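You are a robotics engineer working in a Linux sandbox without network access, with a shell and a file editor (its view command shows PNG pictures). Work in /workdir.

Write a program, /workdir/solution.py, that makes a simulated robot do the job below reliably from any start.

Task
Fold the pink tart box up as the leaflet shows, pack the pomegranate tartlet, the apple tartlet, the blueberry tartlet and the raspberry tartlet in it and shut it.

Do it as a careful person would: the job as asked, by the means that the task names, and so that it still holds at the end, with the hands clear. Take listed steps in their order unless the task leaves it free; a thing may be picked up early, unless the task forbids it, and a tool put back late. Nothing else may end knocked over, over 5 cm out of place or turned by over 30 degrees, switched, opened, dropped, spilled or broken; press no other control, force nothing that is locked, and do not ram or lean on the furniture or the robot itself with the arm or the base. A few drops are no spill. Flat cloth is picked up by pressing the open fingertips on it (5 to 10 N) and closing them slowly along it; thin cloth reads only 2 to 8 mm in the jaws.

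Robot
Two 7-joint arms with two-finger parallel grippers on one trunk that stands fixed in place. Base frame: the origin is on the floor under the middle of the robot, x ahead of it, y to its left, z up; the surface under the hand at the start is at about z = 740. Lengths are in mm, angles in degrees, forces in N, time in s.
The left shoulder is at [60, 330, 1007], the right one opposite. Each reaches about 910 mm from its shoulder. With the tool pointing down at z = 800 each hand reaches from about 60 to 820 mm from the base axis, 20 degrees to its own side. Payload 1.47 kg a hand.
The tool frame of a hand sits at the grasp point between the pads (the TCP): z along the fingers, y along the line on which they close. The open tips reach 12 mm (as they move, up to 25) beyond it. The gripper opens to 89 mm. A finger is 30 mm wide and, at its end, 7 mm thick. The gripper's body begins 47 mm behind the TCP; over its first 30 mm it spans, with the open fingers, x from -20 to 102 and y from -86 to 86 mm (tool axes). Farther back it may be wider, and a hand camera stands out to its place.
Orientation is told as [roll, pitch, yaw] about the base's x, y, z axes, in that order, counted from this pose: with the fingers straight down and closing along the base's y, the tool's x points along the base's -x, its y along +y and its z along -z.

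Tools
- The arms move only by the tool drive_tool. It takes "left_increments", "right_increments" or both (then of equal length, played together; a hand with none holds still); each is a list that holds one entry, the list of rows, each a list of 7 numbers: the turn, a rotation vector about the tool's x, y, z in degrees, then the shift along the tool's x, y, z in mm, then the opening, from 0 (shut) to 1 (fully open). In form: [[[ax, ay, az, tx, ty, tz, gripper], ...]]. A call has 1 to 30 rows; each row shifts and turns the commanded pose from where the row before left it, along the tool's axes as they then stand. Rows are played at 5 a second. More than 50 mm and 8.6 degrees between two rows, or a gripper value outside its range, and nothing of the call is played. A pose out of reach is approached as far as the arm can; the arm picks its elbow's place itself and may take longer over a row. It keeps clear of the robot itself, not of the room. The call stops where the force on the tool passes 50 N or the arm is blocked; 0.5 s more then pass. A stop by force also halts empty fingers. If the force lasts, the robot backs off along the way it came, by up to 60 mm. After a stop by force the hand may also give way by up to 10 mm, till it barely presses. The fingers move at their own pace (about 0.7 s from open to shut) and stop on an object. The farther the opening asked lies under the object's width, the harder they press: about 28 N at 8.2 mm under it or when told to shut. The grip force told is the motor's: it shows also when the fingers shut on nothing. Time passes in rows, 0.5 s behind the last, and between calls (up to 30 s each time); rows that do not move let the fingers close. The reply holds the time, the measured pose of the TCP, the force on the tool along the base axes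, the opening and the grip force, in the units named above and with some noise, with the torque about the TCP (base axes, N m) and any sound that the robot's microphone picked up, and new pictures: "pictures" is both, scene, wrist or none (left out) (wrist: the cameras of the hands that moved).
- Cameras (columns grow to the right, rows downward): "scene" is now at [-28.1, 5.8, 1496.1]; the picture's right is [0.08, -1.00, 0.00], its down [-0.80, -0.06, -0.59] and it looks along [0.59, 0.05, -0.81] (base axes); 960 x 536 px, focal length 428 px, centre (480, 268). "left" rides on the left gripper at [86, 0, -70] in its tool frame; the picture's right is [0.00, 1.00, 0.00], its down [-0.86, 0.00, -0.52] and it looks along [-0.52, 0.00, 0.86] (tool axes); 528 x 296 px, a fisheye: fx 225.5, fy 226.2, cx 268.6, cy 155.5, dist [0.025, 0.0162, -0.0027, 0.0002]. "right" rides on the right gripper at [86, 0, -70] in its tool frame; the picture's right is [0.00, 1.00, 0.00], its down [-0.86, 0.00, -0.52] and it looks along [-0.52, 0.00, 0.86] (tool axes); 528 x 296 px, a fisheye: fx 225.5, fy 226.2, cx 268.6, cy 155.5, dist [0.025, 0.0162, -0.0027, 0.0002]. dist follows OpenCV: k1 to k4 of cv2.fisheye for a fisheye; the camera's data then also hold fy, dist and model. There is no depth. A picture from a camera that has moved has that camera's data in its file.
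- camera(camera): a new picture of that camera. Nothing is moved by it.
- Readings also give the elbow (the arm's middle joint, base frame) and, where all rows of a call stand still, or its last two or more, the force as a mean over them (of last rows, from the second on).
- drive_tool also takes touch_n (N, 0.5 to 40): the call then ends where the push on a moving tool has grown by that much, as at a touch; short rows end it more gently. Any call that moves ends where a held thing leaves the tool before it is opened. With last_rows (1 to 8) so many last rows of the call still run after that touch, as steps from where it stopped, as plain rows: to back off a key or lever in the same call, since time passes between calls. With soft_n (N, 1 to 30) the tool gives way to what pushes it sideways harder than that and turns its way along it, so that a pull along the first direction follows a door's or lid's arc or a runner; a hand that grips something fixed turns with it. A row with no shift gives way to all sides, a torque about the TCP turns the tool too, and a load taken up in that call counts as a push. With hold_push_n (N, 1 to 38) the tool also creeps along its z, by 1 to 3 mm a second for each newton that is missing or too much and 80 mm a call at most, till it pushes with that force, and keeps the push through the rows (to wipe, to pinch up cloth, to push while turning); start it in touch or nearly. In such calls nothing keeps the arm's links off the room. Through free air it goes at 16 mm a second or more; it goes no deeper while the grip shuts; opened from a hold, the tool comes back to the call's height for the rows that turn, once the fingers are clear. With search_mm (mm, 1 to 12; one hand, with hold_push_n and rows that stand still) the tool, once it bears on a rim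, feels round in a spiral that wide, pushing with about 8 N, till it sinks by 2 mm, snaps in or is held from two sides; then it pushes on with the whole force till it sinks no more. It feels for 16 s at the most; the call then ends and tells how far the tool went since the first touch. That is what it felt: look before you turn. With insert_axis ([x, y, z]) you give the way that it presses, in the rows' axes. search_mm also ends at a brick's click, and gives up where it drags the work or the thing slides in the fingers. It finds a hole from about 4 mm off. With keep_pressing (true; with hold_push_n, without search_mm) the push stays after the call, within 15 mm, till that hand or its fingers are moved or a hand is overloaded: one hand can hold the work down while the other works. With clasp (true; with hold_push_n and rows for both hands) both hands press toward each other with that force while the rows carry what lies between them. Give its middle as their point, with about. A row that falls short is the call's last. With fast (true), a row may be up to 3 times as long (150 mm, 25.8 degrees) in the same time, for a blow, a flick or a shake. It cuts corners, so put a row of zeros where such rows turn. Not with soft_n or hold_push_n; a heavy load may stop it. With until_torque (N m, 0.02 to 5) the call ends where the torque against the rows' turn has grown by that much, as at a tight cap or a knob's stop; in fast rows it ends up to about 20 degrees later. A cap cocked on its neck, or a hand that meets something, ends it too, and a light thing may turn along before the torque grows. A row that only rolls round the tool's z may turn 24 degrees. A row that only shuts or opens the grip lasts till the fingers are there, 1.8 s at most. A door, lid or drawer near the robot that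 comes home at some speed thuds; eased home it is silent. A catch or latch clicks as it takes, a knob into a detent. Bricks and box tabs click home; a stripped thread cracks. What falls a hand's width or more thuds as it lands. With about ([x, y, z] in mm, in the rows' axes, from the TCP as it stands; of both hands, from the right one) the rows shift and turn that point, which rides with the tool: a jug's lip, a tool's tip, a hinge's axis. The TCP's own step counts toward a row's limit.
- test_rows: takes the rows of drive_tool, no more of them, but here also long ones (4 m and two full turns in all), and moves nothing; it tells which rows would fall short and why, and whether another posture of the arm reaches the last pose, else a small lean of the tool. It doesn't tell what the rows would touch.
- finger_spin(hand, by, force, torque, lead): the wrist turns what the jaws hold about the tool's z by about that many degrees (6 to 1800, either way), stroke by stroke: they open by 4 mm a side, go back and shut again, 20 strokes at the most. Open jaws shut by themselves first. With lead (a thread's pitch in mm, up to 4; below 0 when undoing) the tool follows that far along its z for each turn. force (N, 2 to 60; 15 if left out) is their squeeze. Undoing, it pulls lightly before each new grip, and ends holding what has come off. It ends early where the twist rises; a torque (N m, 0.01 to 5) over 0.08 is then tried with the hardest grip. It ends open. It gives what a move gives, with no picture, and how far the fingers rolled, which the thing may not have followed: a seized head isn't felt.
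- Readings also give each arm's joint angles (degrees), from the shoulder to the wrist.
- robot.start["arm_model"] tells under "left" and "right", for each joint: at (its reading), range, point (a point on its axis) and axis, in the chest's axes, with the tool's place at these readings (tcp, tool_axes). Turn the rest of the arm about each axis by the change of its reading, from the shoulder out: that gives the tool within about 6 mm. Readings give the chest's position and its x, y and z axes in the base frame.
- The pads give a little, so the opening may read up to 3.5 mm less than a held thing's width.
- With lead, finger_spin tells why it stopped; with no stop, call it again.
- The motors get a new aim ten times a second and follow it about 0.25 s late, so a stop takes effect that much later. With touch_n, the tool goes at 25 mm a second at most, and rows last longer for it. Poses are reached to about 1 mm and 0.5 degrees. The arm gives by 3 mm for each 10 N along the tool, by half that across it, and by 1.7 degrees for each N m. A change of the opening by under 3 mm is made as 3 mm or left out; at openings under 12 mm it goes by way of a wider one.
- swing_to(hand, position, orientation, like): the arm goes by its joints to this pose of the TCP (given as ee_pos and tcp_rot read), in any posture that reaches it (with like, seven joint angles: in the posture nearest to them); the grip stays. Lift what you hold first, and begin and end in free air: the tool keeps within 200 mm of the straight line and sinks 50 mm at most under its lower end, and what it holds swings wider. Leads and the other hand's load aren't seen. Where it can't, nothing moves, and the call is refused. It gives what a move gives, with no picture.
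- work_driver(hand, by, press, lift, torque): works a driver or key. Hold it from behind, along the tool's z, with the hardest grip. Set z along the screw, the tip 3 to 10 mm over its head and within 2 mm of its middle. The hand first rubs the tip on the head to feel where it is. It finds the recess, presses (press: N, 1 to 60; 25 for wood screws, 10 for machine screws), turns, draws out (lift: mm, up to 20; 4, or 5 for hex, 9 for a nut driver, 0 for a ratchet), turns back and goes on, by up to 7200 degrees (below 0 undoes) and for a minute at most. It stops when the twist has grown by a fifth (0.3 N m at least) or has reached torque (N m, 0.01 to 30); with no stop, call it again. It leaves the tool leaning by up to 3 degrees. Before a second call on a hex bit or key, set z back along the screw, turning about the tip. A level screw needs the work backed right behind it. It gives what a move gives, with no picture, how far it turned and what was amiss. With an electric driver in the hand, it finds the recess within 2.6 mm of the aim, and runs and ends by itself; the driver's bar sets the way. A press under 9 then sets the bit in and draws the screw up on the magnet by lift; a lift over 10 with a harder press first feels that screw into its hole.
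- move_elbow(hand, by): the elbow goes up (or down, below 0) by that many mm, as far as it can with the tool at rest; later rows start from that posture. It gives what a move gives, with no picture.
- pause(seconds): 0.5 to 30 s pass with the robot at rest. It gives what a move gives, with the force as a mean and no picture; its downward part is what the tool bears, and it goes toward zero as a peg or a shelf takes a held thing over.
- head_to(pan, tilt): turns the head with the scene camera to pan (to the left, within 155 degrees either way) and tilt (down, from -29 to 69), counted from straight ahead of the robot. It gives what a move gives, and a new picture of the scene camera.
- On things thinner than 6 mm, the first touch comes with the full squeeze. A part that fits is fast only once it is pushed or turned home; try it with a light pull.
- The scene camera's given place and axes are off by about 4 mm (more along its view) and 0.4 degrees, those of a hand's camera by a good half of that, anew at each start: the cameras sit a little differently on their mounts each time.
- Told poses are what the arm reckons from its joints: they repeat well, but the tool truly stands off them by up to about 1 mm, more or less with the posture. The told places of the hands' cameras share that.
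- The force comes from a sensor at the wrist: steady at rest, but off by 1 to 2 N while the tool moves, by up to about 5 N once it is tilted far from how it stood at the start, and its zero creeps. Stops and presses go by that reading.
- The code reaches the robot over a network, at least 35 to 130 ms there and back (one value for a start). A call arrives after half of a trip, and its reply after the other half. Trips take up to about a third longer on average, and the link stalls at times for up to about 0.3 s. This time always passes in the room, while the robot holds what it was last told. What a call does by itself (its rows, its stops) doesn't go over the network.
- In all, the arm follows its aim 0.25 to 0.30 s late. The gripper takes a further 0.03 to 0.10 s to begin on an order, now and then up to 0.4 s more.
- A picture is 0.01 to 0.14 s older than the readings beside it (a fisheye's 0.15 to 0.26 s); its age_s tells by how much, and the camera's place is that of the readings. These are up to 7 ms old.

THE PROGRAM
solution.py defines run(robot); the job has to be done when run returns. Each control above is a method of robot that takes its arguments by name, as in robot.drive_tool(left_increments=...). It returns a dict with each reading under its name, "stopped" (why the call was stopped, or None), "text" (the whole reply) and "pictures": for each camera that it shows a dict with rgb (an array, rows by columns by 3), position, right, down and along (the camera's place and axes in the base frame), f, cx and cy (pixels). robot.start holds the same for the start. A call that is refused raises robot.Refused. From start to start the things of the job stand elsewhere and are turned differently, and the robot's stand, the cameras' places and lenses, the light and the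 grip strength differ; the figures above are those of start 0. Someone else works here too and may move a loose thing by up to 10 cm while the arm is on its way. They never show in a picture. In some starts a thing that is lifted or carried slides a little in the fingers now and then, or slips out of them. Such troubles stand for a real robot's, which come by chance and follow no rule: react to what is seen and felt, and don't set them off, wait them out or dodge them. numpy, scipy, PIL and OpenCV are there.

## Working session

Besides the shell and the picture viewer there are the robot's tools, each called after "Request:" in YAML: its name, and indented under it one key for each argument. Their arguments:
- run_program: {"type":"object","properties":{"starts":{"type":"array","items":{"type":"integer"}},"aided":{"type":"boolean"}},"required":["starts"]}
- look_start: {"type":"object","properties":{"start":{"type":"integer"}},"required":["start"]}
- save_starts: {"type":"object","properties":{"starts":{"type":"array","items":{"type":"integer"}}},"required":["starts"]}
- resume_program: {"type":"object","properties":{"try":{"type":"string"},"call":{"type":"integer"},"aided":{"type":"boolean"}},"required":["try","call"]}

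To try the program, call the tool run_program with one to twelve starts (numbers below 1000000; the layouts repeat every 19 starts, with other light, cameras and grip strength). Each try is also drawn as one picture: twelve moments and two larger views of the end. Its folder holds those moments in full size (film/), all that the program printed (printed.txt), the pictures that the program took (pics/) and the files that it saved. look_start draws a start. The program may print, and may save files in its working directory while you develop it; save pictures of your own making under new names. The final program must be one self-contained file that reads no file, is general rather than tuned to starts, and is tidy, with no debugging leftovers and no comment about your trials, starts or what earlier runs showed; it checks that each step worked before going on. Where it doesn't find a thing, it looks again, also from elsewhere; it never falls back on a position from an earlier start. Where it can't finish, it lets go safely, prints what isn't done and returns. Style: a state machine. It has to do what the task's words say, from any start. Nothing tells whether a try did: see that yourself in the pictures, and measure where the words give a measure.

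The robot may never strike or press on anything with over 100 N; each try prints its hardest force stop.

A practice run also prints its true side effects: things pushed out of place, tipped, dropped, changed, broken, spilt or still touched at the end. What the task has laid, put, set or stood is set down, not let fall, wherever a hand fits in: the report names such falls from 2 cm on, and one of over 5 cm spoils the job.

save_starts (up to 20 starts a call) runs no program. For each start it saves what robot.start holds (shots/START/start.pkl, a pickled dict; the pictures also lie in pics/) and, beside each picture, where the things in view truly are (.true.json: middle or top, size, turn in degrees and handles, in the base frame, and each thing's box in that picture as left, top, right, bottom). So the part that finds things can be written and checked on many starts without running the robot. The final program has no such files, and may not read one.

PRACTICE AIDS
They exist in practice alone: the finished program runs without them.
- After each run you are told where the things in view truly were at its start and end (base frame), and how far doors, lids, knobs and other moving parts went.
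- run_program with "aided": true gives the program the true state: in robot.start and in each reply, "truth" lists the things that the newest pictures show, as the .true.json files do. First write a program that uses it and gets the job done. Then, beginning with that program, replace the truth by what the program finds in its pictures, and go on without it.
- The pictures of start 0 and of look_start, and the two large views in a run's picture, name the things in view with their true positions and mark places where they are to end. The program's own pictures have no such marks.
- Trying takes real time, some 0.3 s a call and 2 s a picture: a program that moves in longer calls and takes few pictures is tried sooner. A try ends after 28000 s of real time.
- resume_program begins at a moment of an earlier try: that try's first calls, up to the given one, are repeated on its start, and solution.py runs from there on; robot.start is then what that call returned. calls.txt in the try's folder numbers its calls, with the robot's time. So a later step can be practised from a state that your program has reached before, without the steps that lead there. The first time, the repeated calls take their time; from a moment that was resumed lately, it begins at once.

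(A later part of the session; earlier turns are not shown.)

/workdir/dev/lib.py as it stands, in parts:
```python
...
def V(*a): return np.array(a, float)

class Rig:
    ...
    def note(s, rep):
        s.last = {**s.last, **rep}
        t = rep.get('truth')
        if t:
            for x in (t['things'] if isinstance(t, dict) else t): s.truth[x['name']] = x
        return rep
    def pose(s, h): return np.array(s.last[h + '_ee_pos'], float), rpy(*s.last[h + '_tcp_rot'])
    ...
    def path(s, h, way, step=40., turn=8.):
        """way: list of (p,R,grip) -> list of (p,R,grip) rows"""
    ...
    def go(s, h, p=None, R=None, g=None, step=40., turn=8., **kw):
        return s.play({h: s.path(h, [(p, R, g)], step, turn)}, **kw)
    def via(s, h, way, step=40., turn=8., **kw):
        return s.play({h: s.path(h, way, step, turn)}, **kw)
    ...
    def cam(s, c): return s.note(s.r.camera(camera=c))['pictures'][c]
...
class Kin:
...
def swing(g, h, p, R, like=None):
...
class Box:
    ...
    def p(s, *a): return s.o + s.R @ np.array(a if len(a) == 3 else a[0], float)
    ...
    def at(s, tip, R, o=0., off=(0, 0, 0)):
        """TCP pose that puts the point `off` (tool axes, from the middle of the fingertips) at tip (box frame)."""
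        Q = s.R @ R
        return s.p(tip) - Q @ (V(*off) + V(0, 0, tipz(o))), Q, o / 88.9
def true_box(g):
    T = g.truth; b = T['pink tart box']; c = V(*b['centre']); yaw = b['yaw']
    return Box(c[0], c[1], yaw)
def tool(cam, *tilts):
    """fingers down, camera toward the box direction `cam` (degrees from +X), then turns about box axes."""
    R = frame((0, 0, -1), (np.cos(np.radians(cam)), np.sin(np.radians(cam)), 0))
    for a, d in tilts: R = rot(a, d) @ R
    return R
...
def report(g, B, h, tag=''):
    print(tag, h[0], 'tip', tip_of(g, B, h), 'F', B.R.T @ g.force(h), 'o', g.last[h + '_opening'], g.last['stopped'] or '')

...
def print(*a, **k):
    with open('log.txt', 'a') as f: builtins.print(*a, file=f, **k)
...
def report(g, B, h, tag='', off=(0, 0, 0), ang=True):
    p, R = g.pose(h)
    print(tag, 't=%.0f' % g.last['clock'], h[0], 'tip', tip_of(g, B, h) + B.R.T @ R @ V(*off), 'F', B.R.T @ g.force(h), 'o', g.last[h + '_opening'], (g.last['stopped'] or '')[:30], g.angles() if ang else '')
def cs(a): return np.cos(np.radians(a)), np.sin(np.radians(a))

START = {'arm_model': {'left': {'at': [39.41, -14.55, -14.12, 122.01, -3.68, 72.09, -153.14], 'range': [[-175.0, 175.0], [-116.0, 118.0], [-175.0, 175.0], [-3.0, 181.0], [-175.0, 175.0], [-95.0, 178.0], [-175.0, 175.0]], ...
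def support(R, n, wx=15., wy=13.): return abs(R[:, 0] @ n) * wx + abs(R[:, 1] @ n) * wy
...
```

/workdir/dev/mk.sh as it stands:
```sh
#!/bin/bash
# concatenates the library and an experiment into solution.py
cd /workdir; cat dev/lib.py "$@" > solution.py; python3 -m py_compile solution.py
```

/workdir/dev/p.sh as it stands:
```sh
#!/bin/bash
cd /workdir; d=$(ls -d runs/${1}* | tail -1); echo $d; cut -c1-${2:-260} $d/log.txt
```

View /workdir/v/a.png

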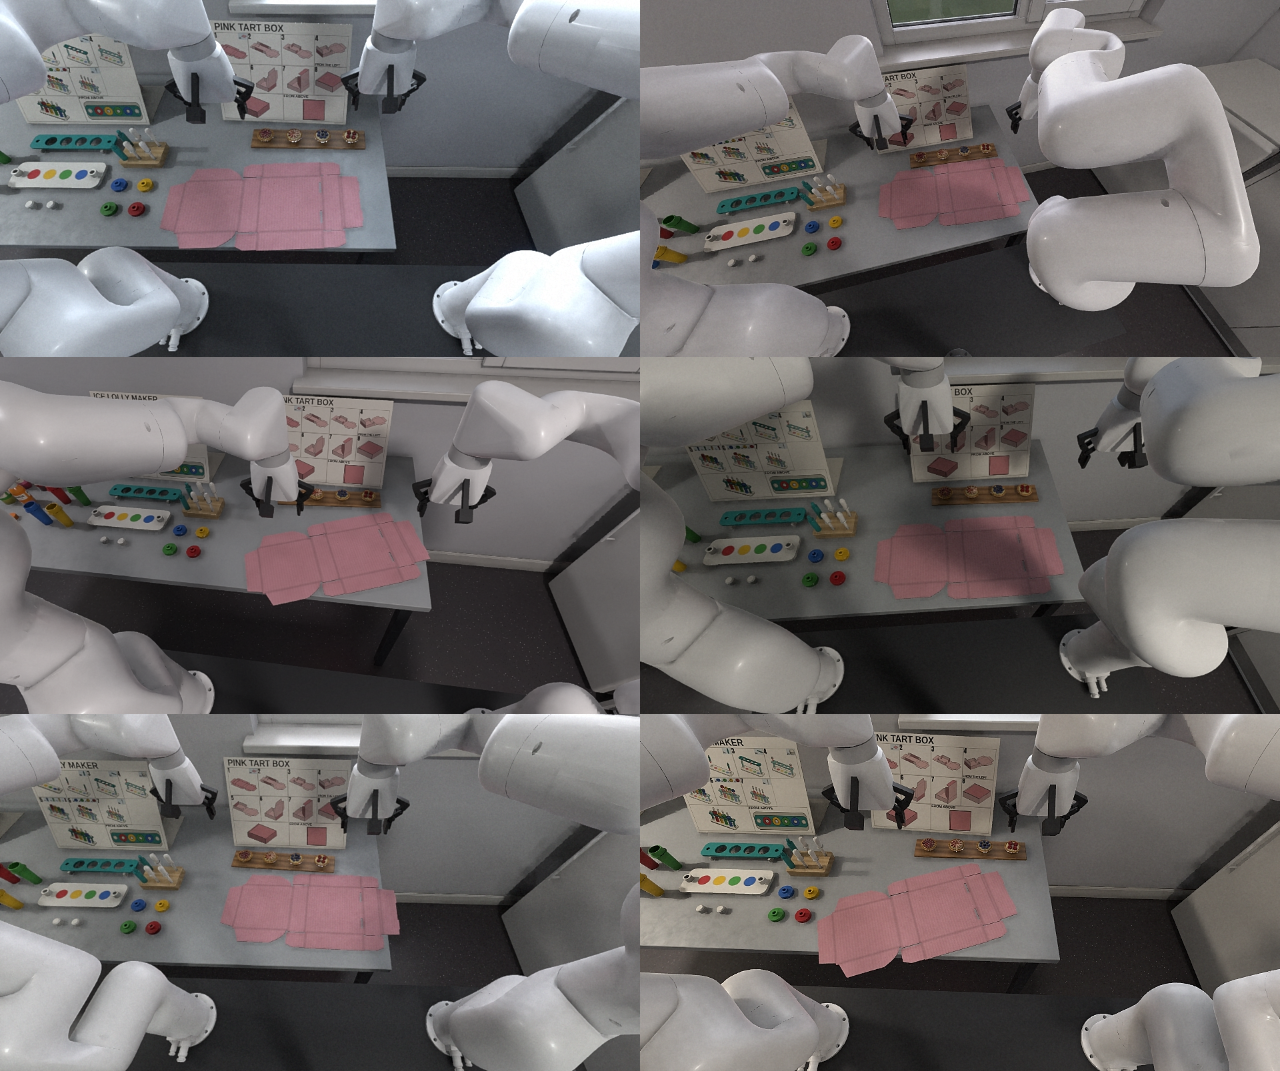

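```bash
cd /workdir; cat > dev/t4.py <<'E'
import sys; sys.path.insert(0,'dev')
from lib import *
from builtins import print
K={h:Kin(START,h) for h in ('left','right')}
def ik(h,p,R,q=None):
    k=K[h]; az=np.degrees(np.arctan2(p[1]-k.pt[0][1],p[0]-k.pt[0][0]))*k.ax[0][2]
    q,e=k.ik(p,R,[az-15,20,15,110,0,60,0] if q is None else q, n=120); return q,round(e,3)
for bx,by in ((460,-228),(400,-290),(400,-90),(500,-290),(500,-90)):
    B=Box(bx,by,0); print('BOX',bx,by)
    print(' L hold', *ik('left',*B.at((0,40,3),tool(0,('x',-15)))[:2]))
    q=None
    for name,tip,R in [('vert',(0,-150,80),tool(0)),('lean45',(0,-190,0),tool(0,('x',45))),('fork far0',(115,-122,1),tool(0,('x',90))),('fork far100',(82,-122,28),tool(0,('x',90),('y',-100))),
       ('fork near0',(-115,-122,1),tool(0,('x',90),('y',-180))),('near100',(-82,-122,28),tool(0,('x',90),('y',-80))),('push near',(-140,-60,20),tool(0,('x',15))),('near ear',(-110,-135,15),tool(0,('x',15)))]:
        q,e=ik('right',*B.at(tip,R)[:2],q); print('  R',name,q,e)
E
python3 dev/t4.py
```

```text
BOX 460 -228
 L hold [37.5 43.3 14.6 94.8  0.3 31.8 47. ] 0.0
  R vert [-21.8  -1.4  15.  140.9   0.5  40.5  -7.3] 0.0
  R lean45 [-39.4  30.1   7.3 120.   37.7  63.3 -59.7] 0.0
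  R fork far0 [-40.2  74.3  13.4  72.   52.9 100.7 -55.2] 0.0
  R fork far100 [ -42.2   65.2   12.2   84.6   52.8  100.1 -159. ] 0.0
  R fork near0 [-48.8  53.2   2.1 117.1  42.8  96.   97.8] 0.0
  R near100 [ -47.7   50.3    3.9  115.4   45.3   98.1 -157.6] 0.0
  R push near [-22.7 -16.8  26.6 168.3  43.2  33.8 -34.8] 0.0
  R near ear [-32.1  -6.6  18.7 160.4  31.4  33.5 -41.1] 0.0
BOX 400 -290
 L hold [46.2 45.6 13.9 90.8 -2.5 32.1 56.9] 0.0
  R vert [-32.4  -9.9  14.7 149.8   3.9  39.8 -20.9] 0.0
  R lean45 [-48.6  28.9   5.5 121.3  31.2  67.1 -65.1] 0.0
  R fork far0 [-48.4  72.1  12.   75.8  46.3 105.  -58.9] 0.0
  R fork far100 [ -50.2   63.7   10.5   86.9   45.6  104.8 -162.3] 0.0
  R fork near0 [-57.5  54.2  -1.  113.9  32.6 100.4  95.7] 0.0
  R near100 [ -56.2   51.     1.   113.    35.4  102.7 -160.1] 0.0
  R push near [-32.6 -29.   19.  176.9  37.   41.4 -46.6] 0.0
  R near ear [-42.3 -12.1  12.1 165.4  26.1  37.1 -52.9] 0.0
BOX 400 -90
 L hold [ 28.4  22.6  17.3 130.2  13.6  18.1  31.3] 0.0
  R vert [  0.5 -11.   14.6 150.9   4.3  39.8  11.5] 0.0
  R lean45 [-18.4  15.8   1.7 143.8  56.8  53.3 -65.4] 0.0
  R fork far0 [-22.9  58.8   3.8 103.2  69.1  93.5 -72. ] 0.0
  R fork far100 [ -23.6   51.3    3.   112.8   68.4   93.7 -174.4] 0.0
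  R fork near0 [-27.6  47.8  -4.6 140.3  59.2  88.9  81.4] 0.0
  R near100 [ -26.7   42.3   -3.3  139.5   60.8   91.1 -172.6] 0.0
  R push near [ 12.8 -21.3  32.  173.   58.3  25.9  -9.3] 0.0
  R near ear [ -0.4 -19.9  22.6 173.3  49.7  28.7 -23.5] 0.0
BOX 500 -290
 L hold [41.3 57.8 14.2 68.1 -2.8 43.7 49.6] 0.0
  R vert [-28.9   7.5  15.  130.2  -2.9  42.5 -11.9] 0.0
  R lean45 [-45.6  39.8  10.7 103.3  30.4  69.5 -54.8] 0.0
  R fork far0 [-41.2  95.6  20.9  32.2  47.3 112.3 -38.7] 0.0
  R fork far100 [ -46.4   78.7   18.3   59.6   47.   106.8 -147.4] 0.0
  R fork near0 [-55.6  59.7   7.1 101.3  38.7 101.3 106.7] 0.0
  R near100 [ -54.4   57.8    9.    99.    41.3  103.  -148.8] 0.0
  R push near [-36.9  -6.9  26.4 159.2  32.8  34.4 -39.2] 0.0
  R near ear [-42.8   3.4  19.9 149.   22.   35.7 -41.7] 0.0
BOX 500 -90
 L hold [ 22.6  33.1  16.  112.    7.7  27.3  28.8] 0.0
  R vert [ -3.4   6.7  15.  131.2  -2.6  42.3  13.5] 0.0
  R lean45 [-22.   27.6   8.8 125.1  51.6  54.  -55. ] 0.0
  R fork far0 [-25.5  70.9  12.8  79.   65.8  90.9 -57.4] 0.0
  R fork far100 [ -27.    62.    12.1   91.4   66.4   90.6 -161. ] 0.0
  R fork near0 [-31.6  50.3   5.6 126.9  61.8  87.5  94.6] 0.0
  R near100 [ -30.9   47.     6.9  124.6   63.4   89.3 -160.1] 0.0
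  R push near [ -5.2  -2.9  33.4 157.3  40.7  23.   -9.1] 0.0
  R near ear [-12.9  -0.6  25.7 155.4  35.7  26.1 -19.5] 0.0
```

```bash
cd /workdir; cat > dev/sk.py <<'E'

def mirror(v, s): return V(v[0] * s, v[1], v[2])
def press(g, h, B, tip, R, force=30, o=0., **kw):
    g.go(h, *B.at(V(*tip) + V(0, 0, 4), R, o))
    return g.via(h, [(None, None)] * 8, hold_push_n=force, keep_pressing=True, **kw)
def fork(B, s, a, y=-126, o=9.):
    """s=+1 far, -1 near; a fold angle"""
    R = tool(0, ('x', 90), ('z', 8 * s), ('y', -s * a)); c, n = cs(a)
    return B.at((s * (86.6 + 30 * c), y, 1.5 + 30 * n), R, o)
def arc(B, R, hinge, u0, u1, a, r):
    """shut fingers touching the outer face of a panel that has turned by a from u0 toward u1"""
    c, s = cs(a); d = c * u0 + s * u1; n = s * u0 - c * u1
    return B.at(hinge + r * d + n * (1.5 + support(R, n, 15, 6.5)), R)
E
cat > dev/e6.py <<'E'
def run(robot):
    g = Rig(robot); B = Box(473, -86, -3); T = Box(455, -232, 0)
    RL = tool(0)
    swing(g, 'left', *B.at((0, 70, 120), RL)[:2])
    press(g, 'left', B, (0, 70, 3), RL, 12, 88.9); report(g, B, 'left', 'pressed')
    for k in (.33, .67, 1):
        M = Box(*(B.o + (T.o - B.o) * k)[:2], B.yaw + (T.yaw - B.yaw) * k)
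        p, R, o = M.at((0, 70, 3), RL, 88.9); p[2] = g.pose('left')[0][2]
        g.via('left', [(p, R, o), (p, R, o)], step=12, hold_push_n=12, keep_pressing=True, pictures='wrist'); report(g, M, 'left', 'drag')
    B = true_box(g)
    g.via('left', [B.at((0, 70, 25), RL, 88.9), B.at((0, 50, 25), RL, 0)])
    RH = tool(0, ('x', -12))
    press(g, 'left', B, (0, 20, 3), RH, 30, pictures='wrist'); report(g, B, 'left', 'hold')
    B = true_box(g); h = 'right'
    g.go(h, g=18 / 88.9)
    p, R, o = fork(B, -1, 0, -200, 18)
    swing(g, h, p + V(0, -30, 120), R, [-48, 45, 2, 117, 43, 96, -80])
    for s in (-1, 1):
        g.via(h, [fork(B, s, 0, -225, 18), fork(B, s, 0, -160, 18)], pictures='both'); report(g, B, h, 'before')
        g.via(h, [fork(B, s, 0, -126, 18), fork(B, s, 0)], step=15, pictures='wrist'); report(g, B, h, 'in')
        for a0, a1 in ((0, 32), (32, 96)):
            g.via(h, [fork(B, s, a) for a in np.arange(a0 + 8, a1 + 1, 8)] + [fork(B, s, a1)], turn=8.2, pictures='wrist'); report(g, B, h, f'roll {a1}'); print(g.last['right_moment'])
        g.via(h, [fork(B, s, a) for a in np.arange(88, 55, -8)] + [fork(B, s, 56, -126, 18), fork(B, s, 56, -225, 18)], turn=8.2, pictures='both'); report(g, B, h, 'out')
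        if s < 0: g.via(h, [fork(B, s, 0, -240, 18), fork(B, 1, 0, -240, 18)])
    report(g, B, 'left', 'holder')
E
dev/mk.sh dev/sk.py dev/e6.py
```

```text
(no output)
```

Request:
run_program:
  starts: [0]
  aided: true

```text
start 0: the program ran to its end; ended at 49 s after 22 calls; force stops 0; side effects: tart box is still touched; picture: runs/012_start0/film.png
truly, at the start (base frame, mm): pink tart box middle [473.0, -86.0, 741.0], turned -3.0 degrees; pomegranate tartlet middle [685.0, 151.0, 761.0], turned -86.0 degrees; pink tart box inside top [473.0, -84.0, 743.0], turned -3.0 degrees; apple tartlet middle [692.0, 59.0, 761.0], turned -46.0 degrees; blueberry tartlet middle [699.0, -32.0, 761.0], turned -6.0 degrees; raspberry tartlet middle [706.0, -124.0, 761.0], turned 34.0 degrees; pink tart box left lid wing middle [383.0, 152.0, 741.0], turned to 0.0 degrees (shut 90.0, open 0.0); pink tart box lid middle [485.0, 143.0, 741.0], turned to 0.0 degrees (shut 90.0, open 0.0); pink tart box lid flap middle [491.0, 251.0, 741.0], turned to 0.0 degrees (shut 90.0, open 0.0); pink tart box back wall middle [479.0, 31.0, 741.0], turned to -0.0 degrees (shut 90.0, open 0.0); pink tart box left back ear middle [367.0, 37.0, 741.0], turned to 0.0 degrees (shut 90.0, open 0.0); lolly stick middle [570.0, 360.0, 795.0], turned -90.0 degrees; pink tart box front wall middle [466.0, -203.0, 741.0], turned to -0.0 degrees (shut 90.0, open 0.0); pink tart box wall top middle [465.0, -232.0, 741.0], turned to -0.0 degrees (shut 90.0, open 0.0); pink tart box left front ear middle [354.0, -197.0, 741.0], turned to -0.0 degrees (shut 90.0, open 0.0); pink tart box right lid wing middle [587.0, 141.0, 741.0], turned to 0.0 degrees (shut 90.0, open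 0.0)
truly, at the end (base frame, mm): pink tart box middle [458.0, -242.0, 741.0], turned -2.0 degrees; pomegranate tartlet middle [685.0, 151.0, 761.0], turned -86.0 degrees; pink tart box inside top [459.0, -240.0, 743.0], turned -2.0 degrees; apple tartlet middle [692.0, 59.0, 761.0], turned -46.0 degrees; blueberry tartlet middle [699.0, -32.0, 761.0], turned -6.0 degrees; raspberry tartlet middle [706.0, -124.0, 761.0], turned 34.0 degrees; pink tart box back wall middle [462.0, -125.0, 742.0], turned to 0.0 degrees (shut 90.0, open 0.0); pink tart box left back ear middle [357.0, -122.0, 758.0], turned to 0.6 degrees (shut 90.0, open 0.0); pink tart box right back ear middle [567.0, -129.0, 759.0], turned to 1.4 degrees (shut 90.0, open 0.0); pink tart box right front ear middle [560.0, -363.0, 759.0], turned to 1.2 degrees (shut 90.0, open 0.0); pink tart box inner wall middle [453.0, -417.0, 741.0], turned to -0.0 degrees (shut 90.0, open 0.0); pink tart box left side middle [353.0, -239.0, 758.0], turned to 40.6 degrees (shut 90.0, open 0.0); pink tart box right side middle [564.0, -246.0, 759.0], turned to 41.6 degrees (shut 90.0, open 0.0); pink tart box lid middle [466.0, -13.0, 742.0], turned to -0.0 degrees (shut 90.0, open 0.0); pink tart box wall top middle [454.0, -388.0, 741.0], turned to 0.0 degrees (shut 90.0, open 0.0); pink tart box front wall middle [455.0, -359.0, 741.0], turned to -0.0 degrees (shut 90.0, open 0.0)
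truly, parts that move: pink tart box left lid wing turns from 90 (shut) to 0 (open) degrees: 0 at the start, 0 to 0 on the way, 0 at the end; pink tart box lid turns from 90 (shut) to 0 (open) degrees: 0 at the start, -0.1 to 0 on the way, -0 at the end; pink tart box lid flap turns from 90 (shut) to 0 (open) degrees: 0 at the start, 0 to 0 on the way, 0 at the end; pink tart box back wall turns from 90 (shut) to 0 (open) degrees: -0 at the start, -0 to 2 on the way, 0 at the end; pink tart box left back ear turns from 90 (shut) to 0 (open) degrees: 0 at the start, 0 to 0.6 on the way, 0.6 at the end; pink tart box front wall turns from 90 (shut) to 0 (open) degrees: -0 at the start, -0 to -0 on the way, -0 at the end; pink tart box wall top turns from 90 (shut) to 0 (open) degrees: -0 at the start, -0 to -0 on the way, 0 at the end; pink tart box left front ear turns from 90 (shut) to 0 (open) degrees: -0 at the start, -0 to 2.8 on the way, 1.3 at the end
```

```bash
cd /workdir; dev/p.sh
```

```text
runs/012_start0
swing left t=4.6 [ 26.1  19.1  15.1 107.2  -6.   54.4  40.8] 0.0 -> [26.9, 19.0, 14.2, 107.3, -5.9, 54.4, 40.9] [476.8 -16.  884.1] None
pressed t=8 l tip [ 0.9 69.   3.6] F [-2.3  2.2 11.2] o 89.3   | [473.0, -86.0, 741.0] -3.0 0
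drag t=10 l tip [ 2.9 73.   3.5] F [ 0.3  5.  11.9] o 89.7   | [470.0, -124.0, 741.0] -2.0 0
drag t=12 l tip [ 0.8 69.3  3.7] F [ 1.4  4.4 11.8] o 89.3   | [462.0, -169.0, 741.0] -2.0 0
drag t=14 l tip [-0.4 70.1  3.8] F [ 1.4  4.1 11. ] o 89.3   | [455.0, -209.0, 741.0] -1.0 0
  !! ['left hand out of reach, approached as far as the arm can: row 1 (row 1: the arm would meet the other arm; short by 10.0 mm and 0.0 degrees)']
  !! ['left hand out of reach, approached as far as the arm can: row 1 (row 1: the arm would meet the other arm; short by 17.0 mm and 5.0 degrees)']
hold t=18 l tip [-0.2 55.8  3.1] F [-5.1  8.9 29.4] o 0.0   | [457.0, -238.0, 741.0] -2.0 0
swing right t=23.3 [-57.2  38.6  -6.1 114.4  42.1 113.3 -75.1] 0.0 -> [-57.5, 38.8, -5.7, 114.3, 42.1, 113.3, -75.1] [ 329.  -488.2  861.5] None
before t=25 r tip [-116.7 -159.7    1.4] F [ 1.4 -0.4 -1.8] o 17.9   | [458.0, -239.0, 741.0] -2.0 0
in t=27 r tip [-117.2 -125.6    2.1] F [ 1.3 -0.4 -1.8] o 8.2   | [458.0, -239.0, 741.0] -2.0 0
roll 32 t=29 r tip [-113.1 -126.7   17.2] F [-0.5 -1.5 -1.7] o 10.5  back=1 Lbe=1 Lfe=2 L=18 Rbe=1 | [458.0, -240.0, 743.0] -1.0 1
[0.17, -0.14, 0.23]
roll 96 t=31 r tip [ -84.2 -126.4   32.5] F [-0.7 -2.  -0.6] o 10.1  Lbe=1 Lfe=3 L=84 Rbe=1 | [459.0, -240.0, 741.0] -1.0 0
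[0.33, -0.04, 0.28]
out t=34 r tip [-104.4 -225.7   27.7] F [ 1.5 -0.1 -1.6] o 18.3  Lbe=1 Lfe=1 L=41 Rbe=1 | [459.0, -240.0, 741.0] -1.0 0
  !! ['right hand out of reach, approached as far as the arm can: row 14 (row 14: the arm is stretched; short by 29.0 mm and 2.0 degrees)']
  !! ['right hand out of reach, approached as far as the arm can: row 1 (row 1: the arm is stretched; short by 32.0 mm and 2.0 degrees)']
before t=38 r tip [  89.1 -240.3    2.7] F [ 1.4 -0.5 -1.9] o 18.3  Lbe=1 Lfe=1 L=41 Rbe=1 | [459.0, -241.0, 741.0] -1.0 0
in t=42 r tip [ 116.  -125.9    1.8] F [ 1.2 -0.6 -1.8] o 9.0  Lbe=1 Lfe=1 L=41 Rbe=1 | [459.0, -241.0, 741.0] -1.0 0
roll 32 t=43 r tip [ 112.5 -126.3   17.3] F [ 3.9 -1.3 -3.2] o 11.7  back=2 Lbe=1 Lfe=1 L=41 Rbe=1 Rfe=2 R=17 | [459.0, -242.0, 745.0] -2.0 2
[0.09, 0.22, 0.16]
roll 96 t=46 r tip [  84.  -126.4   32.3] F [ 3.8 -1.5 -2.1] o 10.9  back=1 Lbe=1 Lfe=1 L=41 Rbe=1 Rfe=8 R=86 | [458.0, -242.0, 744.0] -2.0 1
[0.33, 0.12, 0.03]
out t=49 r tip [ 103.9 -224.6   26.2] F [ 1.3 -0.6 -1.7] o 17.9  Lbe=1 Lfe=1 L=41 Rbe=1 Rfe=1 R=42 | [458.0, -242.0, 741.0] -2.0 0
holder t=49 l tip [-2.1 80.3  3.2] F [-2.1  3.2 28.6] o 0.0  Lbe=1 Lfe=1 L=41 Rbe=1 Rfe=1 R=42 | [458.0, -242.0, 741.0] -2.0 0
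```

```bash
cd /workdir; ls runs/012_start0/pics | grep png | tr '\n' ' '; python3 dev/sheet.py scene -s=0: -c 2 -w 900 --crop 380,150,860,420
```

```text
000_left.png 000_right.png 000_scene.png 005_left.png 006_left.png 008_left.png 011_left.png 015_right.png 015_scene.png 016_right.png 017_right.png 018_right.png 020_right.png 020_scene.png 022_right.png 022_scene.png 023_right.png 024_right.png 025_right.png 027_right.png 027_scene.png runs/012_start0 ['000_scene', '015_scene', '020_scene', '022_scene', '027_scene']
```

View /workdir/runs/012_start0/film.png

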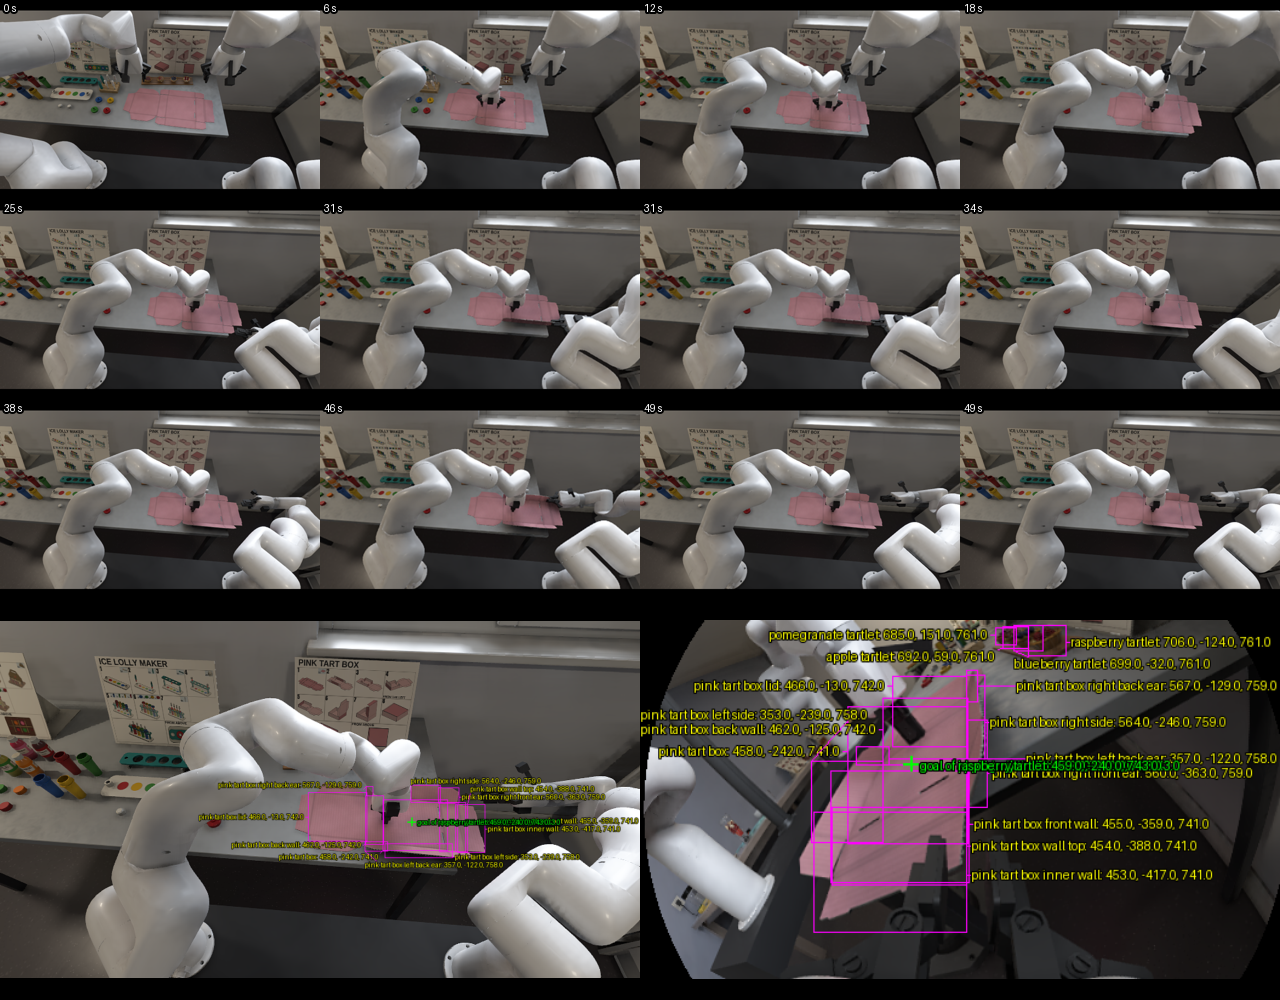

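```bash
cd /workdir
python3 - <<'E'
s=open('dev/sk.py').read()
s=s[:s.index('def arc(')]+'''def arc(B, R, hinge, u0, u1, a, r):
    """shut fingers touching the outer face of a panel that has turned by a from u0 toward u1"""
    c, s = cs(a); d = c * V(*u0) + s * V(*u1); n = s * V(*u0) - c * V(*u1)
    k = np.clip(n @ R / .3, -1, 1)
    return B.at(V(*hinge) + r * d + 1.5 * n + R @ V(15 * k[0], 6.5 * k[1], 0), R)
def lift(g, h, dz=30): return g.go(h, g.pose(h)[0] + V(0, 0, dz))
'''
open('dev/sk.py','w').write(s)
E
cat > dev/e7.py <<'E'
def run(robot):
    g = Rig(robot); B = Box(458, -242, -2); h = 'right'
    RH = tool(0, ('x', -15)); RP = tool(0, ('x', 15))
    lift(g, 'left', 20)
    press(g, 'left', B, (0, 30, 3), RH, 30, pictures='wrist'); report(g, B, 'left', 'hold')
    B = true_box(g)
    g.via(h, [B.at((150, -150, 70), tool(0, ('x', 45))), B.at((160, -55, 70), RP)])
    for s in (1, -1):
        A = lambda a, r=38: arc(B, RP, (s * 86.6, -55, 1.5), (s, 0, 0), (0, 0, 1), a, r)
        g.via(h, [B.at((s * 150, -55, 70), RP), B.at((s * 150, -55, 22), RP), A(90, 30)], step=25, pictures='wrist'); report(g, B, h, 'side 90')
        a0 = 90
        for a1 in (135, 160, 174):
            g.via(h, [A(a) for a in np.linspace(a0, a1, 4)[1:]] + [A(a1)] * 2, pictures='wrist'); report(g, B, h, f'side {a1}'); a0 = a1
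        g.via(h, [A(a) for a in (150, 125, 100, 70)] + [B.at((s * 125, -55, 70), RP)] * 2, pictures='wrist'); report(g, B, h, 'free')
    B = true_box(g)
    for s in (-1, 1):
        E = lambda e, r=42: arc(B, RP, (s * 90, -88.3, 16), (0, -1, 0), (-s, 0, 0), e, r)
        g.via(h, [B.at((s * 120, -130, 70), RP), B.at((s * 120, -130, 16), RP), E(0)] + [E(e) for e in range(15, 136, 15)] + [E(135)], step=25, pictures='wrist'); report(g, B, h, 'ear 135')
        g.via(h, [E(e) for e in (150, 165, 175, 175, 175)], pictures='wrist'); report(g, B, h, 'ear 175')
        g.via(h, [E(e) for e in (150, 125, 100, 75)] + [B.at((s * 50, -110, 70), RP)] * 2, pictures='both'); report(g, B, h, 'free')
    report(g, B, 'left', 'holder')
E
dev/mk.sh dev/sk.py dev/e7.py; tail -3 runs/012_start0/calls.txt | cut -c1-200
```

```text
20 43.2 s drive_tool
21 45.6 s drive_tool
22 49.1 s drive_tool
```

Request:
resume_program:
  try: "012_start0"
  call: 22
  aided: true

```text
start 0: the program ran to its end; ended at 93 s after 20 calls; force stops 2, the hardest at 65 N; side effects: none; picture: runs/013_start0/film.png
truly, at the start (base frame, mm): pink tart box middle [473.0, -86.0, 741.0], turned -3.0 degrees; pomegranate tartlet middle [685.0, 151.0, 761.0], turned -86.0 degrees; pink tart box inside top [473.0, -84.0, 743.0], turned -3.0 degrees; apple tartlet middle [692.0, 59.0, 761.0], turned -46.0 degrees; blueberry tartlet middle [699.0, -32.0, 761.0], turned -6.0 degrees; raspberry tartlet middle [706.0, -124.0, 761.0], turned 34.0 degrees; pink tart box left lid wing middle [383.0, 152.0, 741.0], turned to 0.0 degrees (shut 90.0, open 0.0); pink tart box lid middle [485.0, 143.0, 741.0], turned to 0.0 degrees (shut 90.0, open 0.0); pink tart box lid flap middle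 [491.0, 251.0, 741.0], turned to 0.0 degrees (shut 90.0, open 0.0); pink tart box back wall middle [479.0, 31.0, 741.0], turned to -0.0 degrees (shut 90.0, open 0.0); pink tart box left back ear middle [367.0, 37.0, 741.0], turned to 0.0 degrees (shut 90.0, open 0.0); lolly stick middle [570.0, 360.0, 795.0], turned -90.0 degrees; pink tart box front wall middle [466.0, -203.0, 741.0], turned to -0.0 degrees (shut 90.0, open 0.0); pink tart box wall top middle [465.0, -232.0, 741.0], turned to -0.0 degrees (shut 90.0, open 0.0); pink tart box left front ear middle [354.0, -197.0, 741.0], turned to -0.0 degrees (shut 90.0, open 0.0); pink tart box right lid wing middle [587.0, 141.0, 741.0], turned to 0.0 degrees (shut 90.0, open 0.0)
truly, at the end (base frame, mm): pink tart box middle [479.0, -233.0, 743.0], turned -4.0 degrees; pink tart box inside top [479.0, -231.0, 744.0], turned -4.0 degrees; apple tartlet middle [692.0, 59.0, 761.0], turned -46.0 degrees; blueberry tartlet middle [699.0, -32.0, 761.0], turned -6.0 degrees; raspberry tartlet middle [706.0, -124.0, 761.0], turned 34.0 degrees; pink tart box left side middle [385.0, -226.0, 767.0], turned to 70.7 degrees (shut 90.0, open 0.0); pink tart box right front ear middle [578.0, -356.0, 760.0], turned to -22.3 degrees (shut 90.0, open 0.0); pink tart box wall top middle [468.0, -378.0, 742.0], turned to 0.0 degrees (shut 90.0, open 0.0); pink tart box front wall middle [470.0, -350.0, 742.0], turned to 0.7 degrees (shut 90.0, open 0.0); pink tart box back wall middle [488.0, -116.0, 743.0], turned to -0.8 degrees (shut 90.0, open 0.0); pink tart box right side middle [577.0, -240.0, 766.0], turned to 64.6 degrees (shut 90.0, open 0.0); pink tart box inner wall middle [466.0, -407.0, 742.0], turned to 0.0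 degrees (shut 90.0, open 0.0); pink tart box left back ear middle [386.0, -110.0, 765.0], turned to -16.8 degrees (shut 90.0, open 0.0); pink tart box right back ear middle [592.0, -125.0, 763.0], turned to -14.7 degrees (shut 90.0, open 0.0); pink tart box left front ear middle [367.0, -340.0, 762.0], turned to -19.3 degrees (shut 90.0, open 0.0); pink tart box lid middle [497.0, -4.0, 743.0], turned to -0.2 degrees (shut 90.0, open 0.0)
truly, parts that move: pink tart box left lid wing turns from 90 (shut) to 0 (open) degrees: 0 at the start, 0 to 0.1 on the way, 0.1 at the end; pink tart box lid turns from 90 (shut) to 0 (open) degrees: 0 at the start, -0.2 to 0 on the way, -0.2 at the end; pink tart box lid flap turns from 90 (shut) to 0 (open) degrees: 0 at the start, 0 to 0 on the way, 0 at the end; pink tart box back wall turns from 90 (shut) to 0 (open) degrees: -0 at the start, -0.8 to 2 on the way, -0.8 at the end; pink tart box left back ear turns from 90 (shut) to 0 (open) degrees: 0 at the start, -70.6 to 0.6 on the way, -16.8 at the end; pink tart box front wall turns from 90 (shut) to 0 (open) degrees: -0 at the start, -0 to 0.7 on the way, 0.7 at the end; pink tart box wall top turns from 90 (shut) to 0 (open) degrees: -0 at the start, -0 to -0 on the way, 0 at the end; pink tart box left front ear turns from 90 (shut) to 0 (open) degrees: -0 at the start, -62.1 to 2.8 on the way, -19.3 at the end
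```

```bash
cd /workdir; dev/p.sh
```

```text
runs/013_start0
hold t=54 l tip [ 5.  21.3  3.7] F [-4.1  9.8 28.2] o 0.0  Lbe=1 Lfe=1 L=40 Rbe=1 Rfe=1 R=42 | [460.0, -249.0, 741.0] -2.0 0
side 90 t=59 r tip [103.8 -57.5  31.9] F [ 3.6 -0.7  0.6] o 0.0  Lbe=1 Lfe=1 L=40 Rbe=1 Rfe=1 R=89 | [460.0, -250.0, 741.0] -2.0 0
side 135 t=61 r tip [ 78.2 -55.9  31.3] F [ 3.8 -3.   2. ] o 0.0  Lbe=1 Lfe=1 L=40 R=129 | [459.0, -251.0, 741.0] -2.0 0
side 160 t=63 r tip [ 72.3 -55.3  25.5] F [ 3.8 -3.8 12.3] o 0.0  Lbe=1 Lfe=1 L=40 Rbe=-14 Rfe=-14 R=142 | [459.0, -251.0, 741.0] -2.0 0
side 174 t=64 r tip [ 68.7 -55.6  21.1] F [16.5 -2.2 13.8] o 0.0  Lbe=1 Lfe=1 L=40 Rbe=-39 Rfe=-39 R=150 | [459.0, -251.0, 741.0] -2.0 0
free t=67 r tip [124.4 -55.5  69.5] F [ 0.1 -0.3 -0.3] o 0.0  Lbe=1 Lfe=1 L=40 Rbe=-22 Rfe=-22 R=81 | [459.0, -251.0, 741.0] -2.0 0
side 90 t=71 r tip [-105.   -55.8   29.9] F [-3.4 -0.5  1.5] o 0.0  Lbe=1 Lfe=1 L=88 Rbe=-22 Rfe=-22 R=81 | [460.0, -252.0, 741.0] -2.0 0
side 135 t=72 r tip [-78.1 -52.2  29.1] F [-4.  -1.2  1.3] o 0.0  L=130 Rbe=-22 Rfe=-22 R=81 | [462.0, -252.0, 741.0] -2.0 0
side 160 t=74 r tip [-70.3 -52.1  21.1] F [-13.3  -4.7  16.8] o 0.0  Lbe=-29 Lfe=-29 L=148 Rbe=-22 Rfe=-22 R=81 | [462.0, -252.0, 741.0] -2.0 0
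side 174 t=76 r tip [-62.1 -52.4  15.3] F [-24.   -5.1  31. ] o 0.0  Lbe=-71 Lfe=-62 L=159 Rbe=-22 Rfe=-22 R=81 | [466.0, -252.0, 741.0] -1.0 0
free t=78 r tip [-125.3  -55.7   69.4] F [ 0.2 -0.4 -0.4] o 0.0  Lbe=-34 Lfe=-30 L=84 Rbe=-22 Rfe=-22 R=81 | [466.0, -252.0, 741.0] -1.0 0
ear 135 t=80 r tip [-115.1 -138.2   34.8] F [ 1.2 -0.5 -2.3] o 0.0 stopped in row 9 (right hand): front=1 Lbe=-10 Lfe=-30 L=66 Rbe=-22 Rfe=-22 R=80 | [469.0, -251.0, 741.0] 1.0 0
ear 175 t=81 r tip [ -83.3 -109.5   35.7] F [ 1.3 -0.3  0.3] o 0.0 stopped in row 3 (right hand): Lbe=-8 Lfe=-25 L=56 Rbe=-17 Rfe=-22 R=80 | [491.0, -240.0, 743.0] -1.0 0
free t=84 r tip [ -51.  -109.2   70.5] F [ 0.3 -0.4 -0.1] o 0.0  Lbe=-11 Lfe=-20 L=67 Rbe=-17 Rfe=-22 R=80 | [485.0, -238.0, 742.0] -3.0 0
ear 135 t=89 r tip [ 43.7 -65.4  14.5] F [ 0.1 -0.3 -0.1] o 0.0  back=-1 front=1 Lbe=-17 Lfe=-19 L=71 Rbe=-15 Rfe=-22 R=65 | [479.0, -233.0, 743.0] -4.0 1
ear 175 t=91 r tip [ 69.  -48.1  15.6] F [ 0.2 -0.2 -0.2] o 0.0  back=-1 front=1 Lbe=-17 Lfe=-19 L=71 Rbe=-15 Rfe=-22 R=65 | [479.0, -233.0, 743.0] -4.0 1
free t=93 r tip [  49.2 -110.    70.2] F [ 0.3 -0.3 -0.3] o 0.0  back=-1 front=1 Lbe=-17 Lfe=-19 L=71 Rbe=-15 Rfe=-22 R=65 | [479.0, -233.0, 743.0] -4.0 1
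holder t=93 l tip [ 5.2 26.8  7.4] F [ 0.2 -0.3 -0.4] o 0.0  back=-1 front=1 Lbe=-17 Lfe=-19 L=71 Rbe=-15 Rfe=-22 R=65 | [479.0, -233.0, 743.0] -4.0 1
```

```bash
cd /workdir
cat >> dev/sk.py <<'E'
SHOULDER = {'left': V(60, 330, 0), 'right': V(60, -330, 0)}
def hold(g, h, B, tip, R, force=25, o=0., **kw):
    p, Q, o = B.at(V(*tip) + V(0, 0, 3), R, o)
    g.go(h, p, Q, o)
    home = (SHOULDER[h] - p) * V(1, 1, 0); a = V(0, 0, -1) + .3 * home / np.linalg.norm(home)
    a = Q.T @ a / np.linalg.norm(a)
    return g.via(h, [(None, None)] * 8, hold_push_n=force, keep_pressing=True, insert_axis=[float(v) for v in a], **kw)
E
cat > dev/e7.py <<'E'
def run(robot):
    g = Rig(robot); B = Box(458, -242, -2); h = 'right'
    RH = tool(0, ('x', -15)); RP = tool(0, ('x', 15))
    lift(g, 'left', 20)
    hold(g, 'left', B, (0, 30, 3), RH, pictures='wrist'); report(g, B, 'left', 'hold')
    B = true_box(g)
    g.via(h, [B.at((150, -150, 70), tool(0, ('x', 45))), B.at((160, -55, 70), RP)])
    for s, dwell in ((1, 1), (-1, 12)):
        A = lambda a, r=38: arc(B, RP, (s * 86.6, -55, 1.5), (s, 0, 0), (0, 0, 1), a, r)
        g.via(h, [B.at((s * 150, -55, 70), RP), B.at((s * 150, -55, 22), RP), A(90, 30)] + [A(a) for a in (105, 120, 135, 146, 146, 146)], step=25, pictures='wrist'); report(g, B, h, 'side')
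        g.note(robot.pause(seconds=dwell)); report(g, B, h, 'dwell')
        g.via(h, [A(a) for a in (125, 100, 70)] + [B.at((s * 125, -55, 70), RP)] * 2, pictures='wrist'); report(g, B, h, 'free')
    B = true_box(g)
    for s, top in ((-1, 160), (1, 172)):
        E = lambda e, r=40: arc(B, RP, (s * 88.2, -88.3, 9), (0, -1, 0), (-s, 0, 0), e, r)
        g.via(h, [B.at((s * 140, -125, 70), RP), B.at((s * 140, -125, 12), RP), E(0)] + [E(e) for e in range(15, 136, 15)] + [E(135)], step=25, pictures='wrist'); report(g, B, h, 'ear 135')
        g.via(h, [E(e) for e in (148, top, top, top, top)], pictures='wrist'); report(g, B, h, f'ear {top}')
        g.via(h, [E(e) for e in (150, 125, 100, 75, 55)] + [B.at((s * 45, -120, 70), RP)] * 2, pictures='wrist'); report(g, B, h, 'free')
    g.cam('scene'); report(g, B, 'left', 'holder')
E
dev/mk.sh dev/sk.py dev/e7.py
```

```text
(no output)
```

Request:
resume_program:
  try: "012_start0"
  call: 22
  aided: true

```text
start 0: the program ran to its end; ended at 103 s after 17 calls; force stops 0; side effects: tart box is still touched; picture: runs/014_start0/film.png
truly, at the start (base frame, mm): pink tart box middle [473.0, -86.0, 741.0], turned -3.0 degrees; pomegranate tartlet middle [685.0, 151.0, 761.0], turned -86.0 degrees; pink tart box inside top [473.0, -84.0, 743.0], turned -3.0 degrees; apple tartlet middle [692.0, 59.0, 761.0], turned -46.0 degrees; blueberry tartlet middle [699.0, -32.0, 761.0], turned -6.0 degrees; raspberry tartlet middle [706.0, -124.0, 761.0], turned 34.0 degrees; pink tart box left lid wing middle [383.0, 152.0, 741.0], turned to 0.0 degrees (shut 90.0, open 0.0); pink tart box lid middle [485.0, 143.0, 741.0], turned to 0.0 degrees (shut 90.0, open 0.0); pink tart box lid flap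 middle [491.0, 251.0, 741.0], turned to 0.0 degrees (shut 90.0, open 0.0); pink tart box back wall middle [479.0, 31.0, 741.0], turned to -0.0 degrees (shut 90.0, open 0.0); pink tart box left back ear middle [367.0, 37.0, 741.0], turned to 0.0 degrees (shut 90.0, open 0.0); lolly stick middle [570.0, 360.0, 795.0], turned -90.0 degrees; pink tart box front wall middle [466.0, -203.0, 741.0], turned to -0.0 degrees (shut 90.0, open 0.0); pink tart box wall top middle [465.0, -232.0, 741.0], turned to -0.0 degrees (shut 90.0, open 0.0); pink tart box left front ear middle [354.0, -197.0, 741.0], turned to -0.0 degrees (shut 90.0, open 0.0); pink tart box right lid wing middle [587.0, 141.0, 741.0], turned to 0.0 degrees (shut 90.0, open 0.0)
truly, at the end (base frame, mm): pink tart box middle [459.0, -241.0, 741.0], turned -1.0 degrees; pink tart box inside top [459.0, -240.0, 743.0], turned -1.0 degrees; apple tartlet middle [692.0, 59.0, 761.0], turned -46.0 degrees; blueberry tartlet middle [699.0, -32.0, 761.0], turned -6.0 degrees; raspberry tartlet middle [706.0, -124.0, 761.0], turned 34.0 degrees; pink tart box right front ear middle [531.0, -331.0, 778.0], turned to 90.6 degrees (shut 90.0, open 0.0); pink tart box back wall middle [461.0, -124.0, 742.0], turned to 0.0 degrees (shut 90.0, open 0.0); pink tart box left side middle [367.0, -239.0, 767.0], turned to 78.4 degrees (shut 90.0, open 0.0); pink tart box front wall middle [456.0, -359.0, 741.0], turned to -0.0 degrees (shut 90.0, open 0.0); pink tart box wall top middle [455.0, -388.0, 741.0], turned to -0.0 degrees (shut 90.0, open 0.0); pink tart box right side middle [558.0, -244.0, 764.0], turned to 59.2 degrees (shut 90.0, open 0.0); pink tart box inner wall middle [455.0, -416.0, 741.0], turned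 to -0.0 degrees (shut 90.0, open 0.0); pink tart box left back ear middle [370.0, -123.0, 766.0], turned to -0.6 degrees (shut 90.0, open 0.0); pink tart box right back ear middle [561.0, -127.0, 763.0], turned to -0.9 degrees (shut 90.0, open 0.0); pink tart box left front ear middle [394.0, -331.0, 772.0], turned to 83.5 degrees (shut 90.0, open 0.0); pink tart box lid middle [464.0, -12.0, 742.0], turned to -0.0 degrees (shut 90.0, open 0.0)
truly, parts that move: pink tart box left lid wing turns from 90 (shut) to 0 (open) degrees: 0 at the start, 0 to 0 on the way, 0 at the end; pink tart box lid turns from 90 (shut) to 0 (open) degrees: 0 at the start, 0 to 0 on the way, -0 at the end; pink tart box lid flap turns from 90 (shut) to 0 (open) degrees: 0 at the start, 0 to 0 on the way, 0 at the end; pink tart box back wall turns from 90 (shut) to 0 (open) degrees: -0 at the start, -0 to -0 on the way, 0 at the end; pink tart box left back ear turns from 90 (shut) to 0 (open) degrees: 0 at the start, -8.7 to 0.6 on the way, -0.6 at the end; pink tart box front wall turns from 90 (shut) to 0 (open) degrees: -0 at the start, -0 to -0 on the way, -0 at the end; pink tart box wall top turns from 90 (shut) to 0 (open) degrees: -0 at the start, -0 to -0 on the way, -0 at the end; pink tart box left front ear turns from 90 (shut) to 0 (open) degrees: -0 at the start, -8.7 to 158.6 on the way, 83.5 at the end
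```

```bash
cd /workdir; dev/p.sh
```

```text
runs/014_start0
hold t=54 l tip [-0.2 30.2  3.8] F [-3.4  5.9 27.8] o 0.0  Lbe=1 Lfe=1 L=40 Rbe=1 Rfe=1 R=42 | [456.0, -241.0, 741.0] -2.0 0
side t=61 r tip [ 74.9 -55.   28.6] F [ 5.6 -3.1  4.4] o 0.0  Lbe=1 Lfe=1 L=40 Rbe=-3 Rfe=-3 R=136 | [456.0, -241.0, 741.0] -2.0 0
dwell t=62 r tip [ 74.6 -55.   28.3] F [ 5.4 -3.2  4. ] o 0.0  Lbe=1 Lfe=1 L=40 Rbe=-5 Rfe=-5 R=137 | [456.0, -241.0, 741.0] -2.0 0
free t=64 r tip [124.6 -56.8  69.6] F [ 0.1 -0.4 -0.2] o 0.0  Lbe=1 Lfe=1 L=40 Rbe=-1 Rfe=-1 R=75 | [456.0, -241.0, 741.0] -2.0 0
side t=69 r tip [-74.1 -53.3  25.3] F [-7.3 -4.5  5.9] o 0.0  Lbe=-7 Lfe=-7 L=138 Rbe=-1 Rfe=-1 R=75 | [458.0, -241.0, 741.0] -1.0 0
dwell t=82 r tip [-73.3 -53.2  24.9] F [-6.1 -4.   5. ] o 0.0  Lbe=-9 Lfe=-9 L=139 Rbe=-1 Rfe=-1 R=75 | [459.0, -241.0, 741.0] -1.0 0
free t=84 r tip [-125.4  -55.4   69.8] F [ 0.3 -0.4 -0.1] o 0.0  Lbe=-1 Lfe=-1 L=82 Rbe=-1 Rfe=-1 R=75 | [459.0, -241.0, 741.0] -1.0 0
ear 135 t=88 r tip [-44.1 -68.3   7.6] F [ 0.9 -0.8 -0.2] o 0.0  Lbe=-1 Lfe=133 L=82 Rbe=-1 Rfe=-1 R=75 | [459.0, -241.0, 741.0] -1.0 0
ear 160 t=90 r tip [-58.  -57.9   7.4] F [ 0.9 -0.7 -0.2] o 0.0  Lbe=-1 Lfe=159 L=78 Rbe=-1 Rfe=-1 R=75 | [459.0, -241.0, 741.0] -1.0 0
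free t=92 r tip [ -45.9 -121.2   70.3] F [ 0.5 -0.2 -0.2] o 0.0  Lbe=-1 Lfe=84 L=78 Rbe=-1 Rfe=-1 R=75 | [459.0, -241.0, 741.0] -1.0 0
ear 135 t=97 r tip [ 43.2 -68.    7.7] F [-0.3 -0.6 -0.4] o 0.0  Lbe=-1 Lfe=84 L=78 Rbe=-1 Rfe=132 R=72 | [459.0, -241.0, 741.0] -1.0 0
ear 172 t=100 r tip [ 65.8 -53.5   8.4] F [-0.2 -0.   0.1] o 0.0  Lbe=-1 Lfe=84 L=78 Rbe=-1 Rfe=170 R=58 | [459.0, -241.0, 741.0] -1.0 0
free t=103 r tip [  44.8 -121.1   70.2] F [ 0.3 -0.2 -0.3] o 0.0  Lbe=-1 Lfe=84 L=78 Rbe=-1 Rfe=91 R=59 | [459.0, -241.0, 741.0] -1.0 0
holder t=103 l tip [ 1.4 28.5  3.9] F [ 0.1  2.4 25.8] o 0.0  Lbe=-1 Lfe=84 L=78 Rbe=-1 Rfe=91 R=59 | [459.0, -241.0, 741.0] -1.0 0
```

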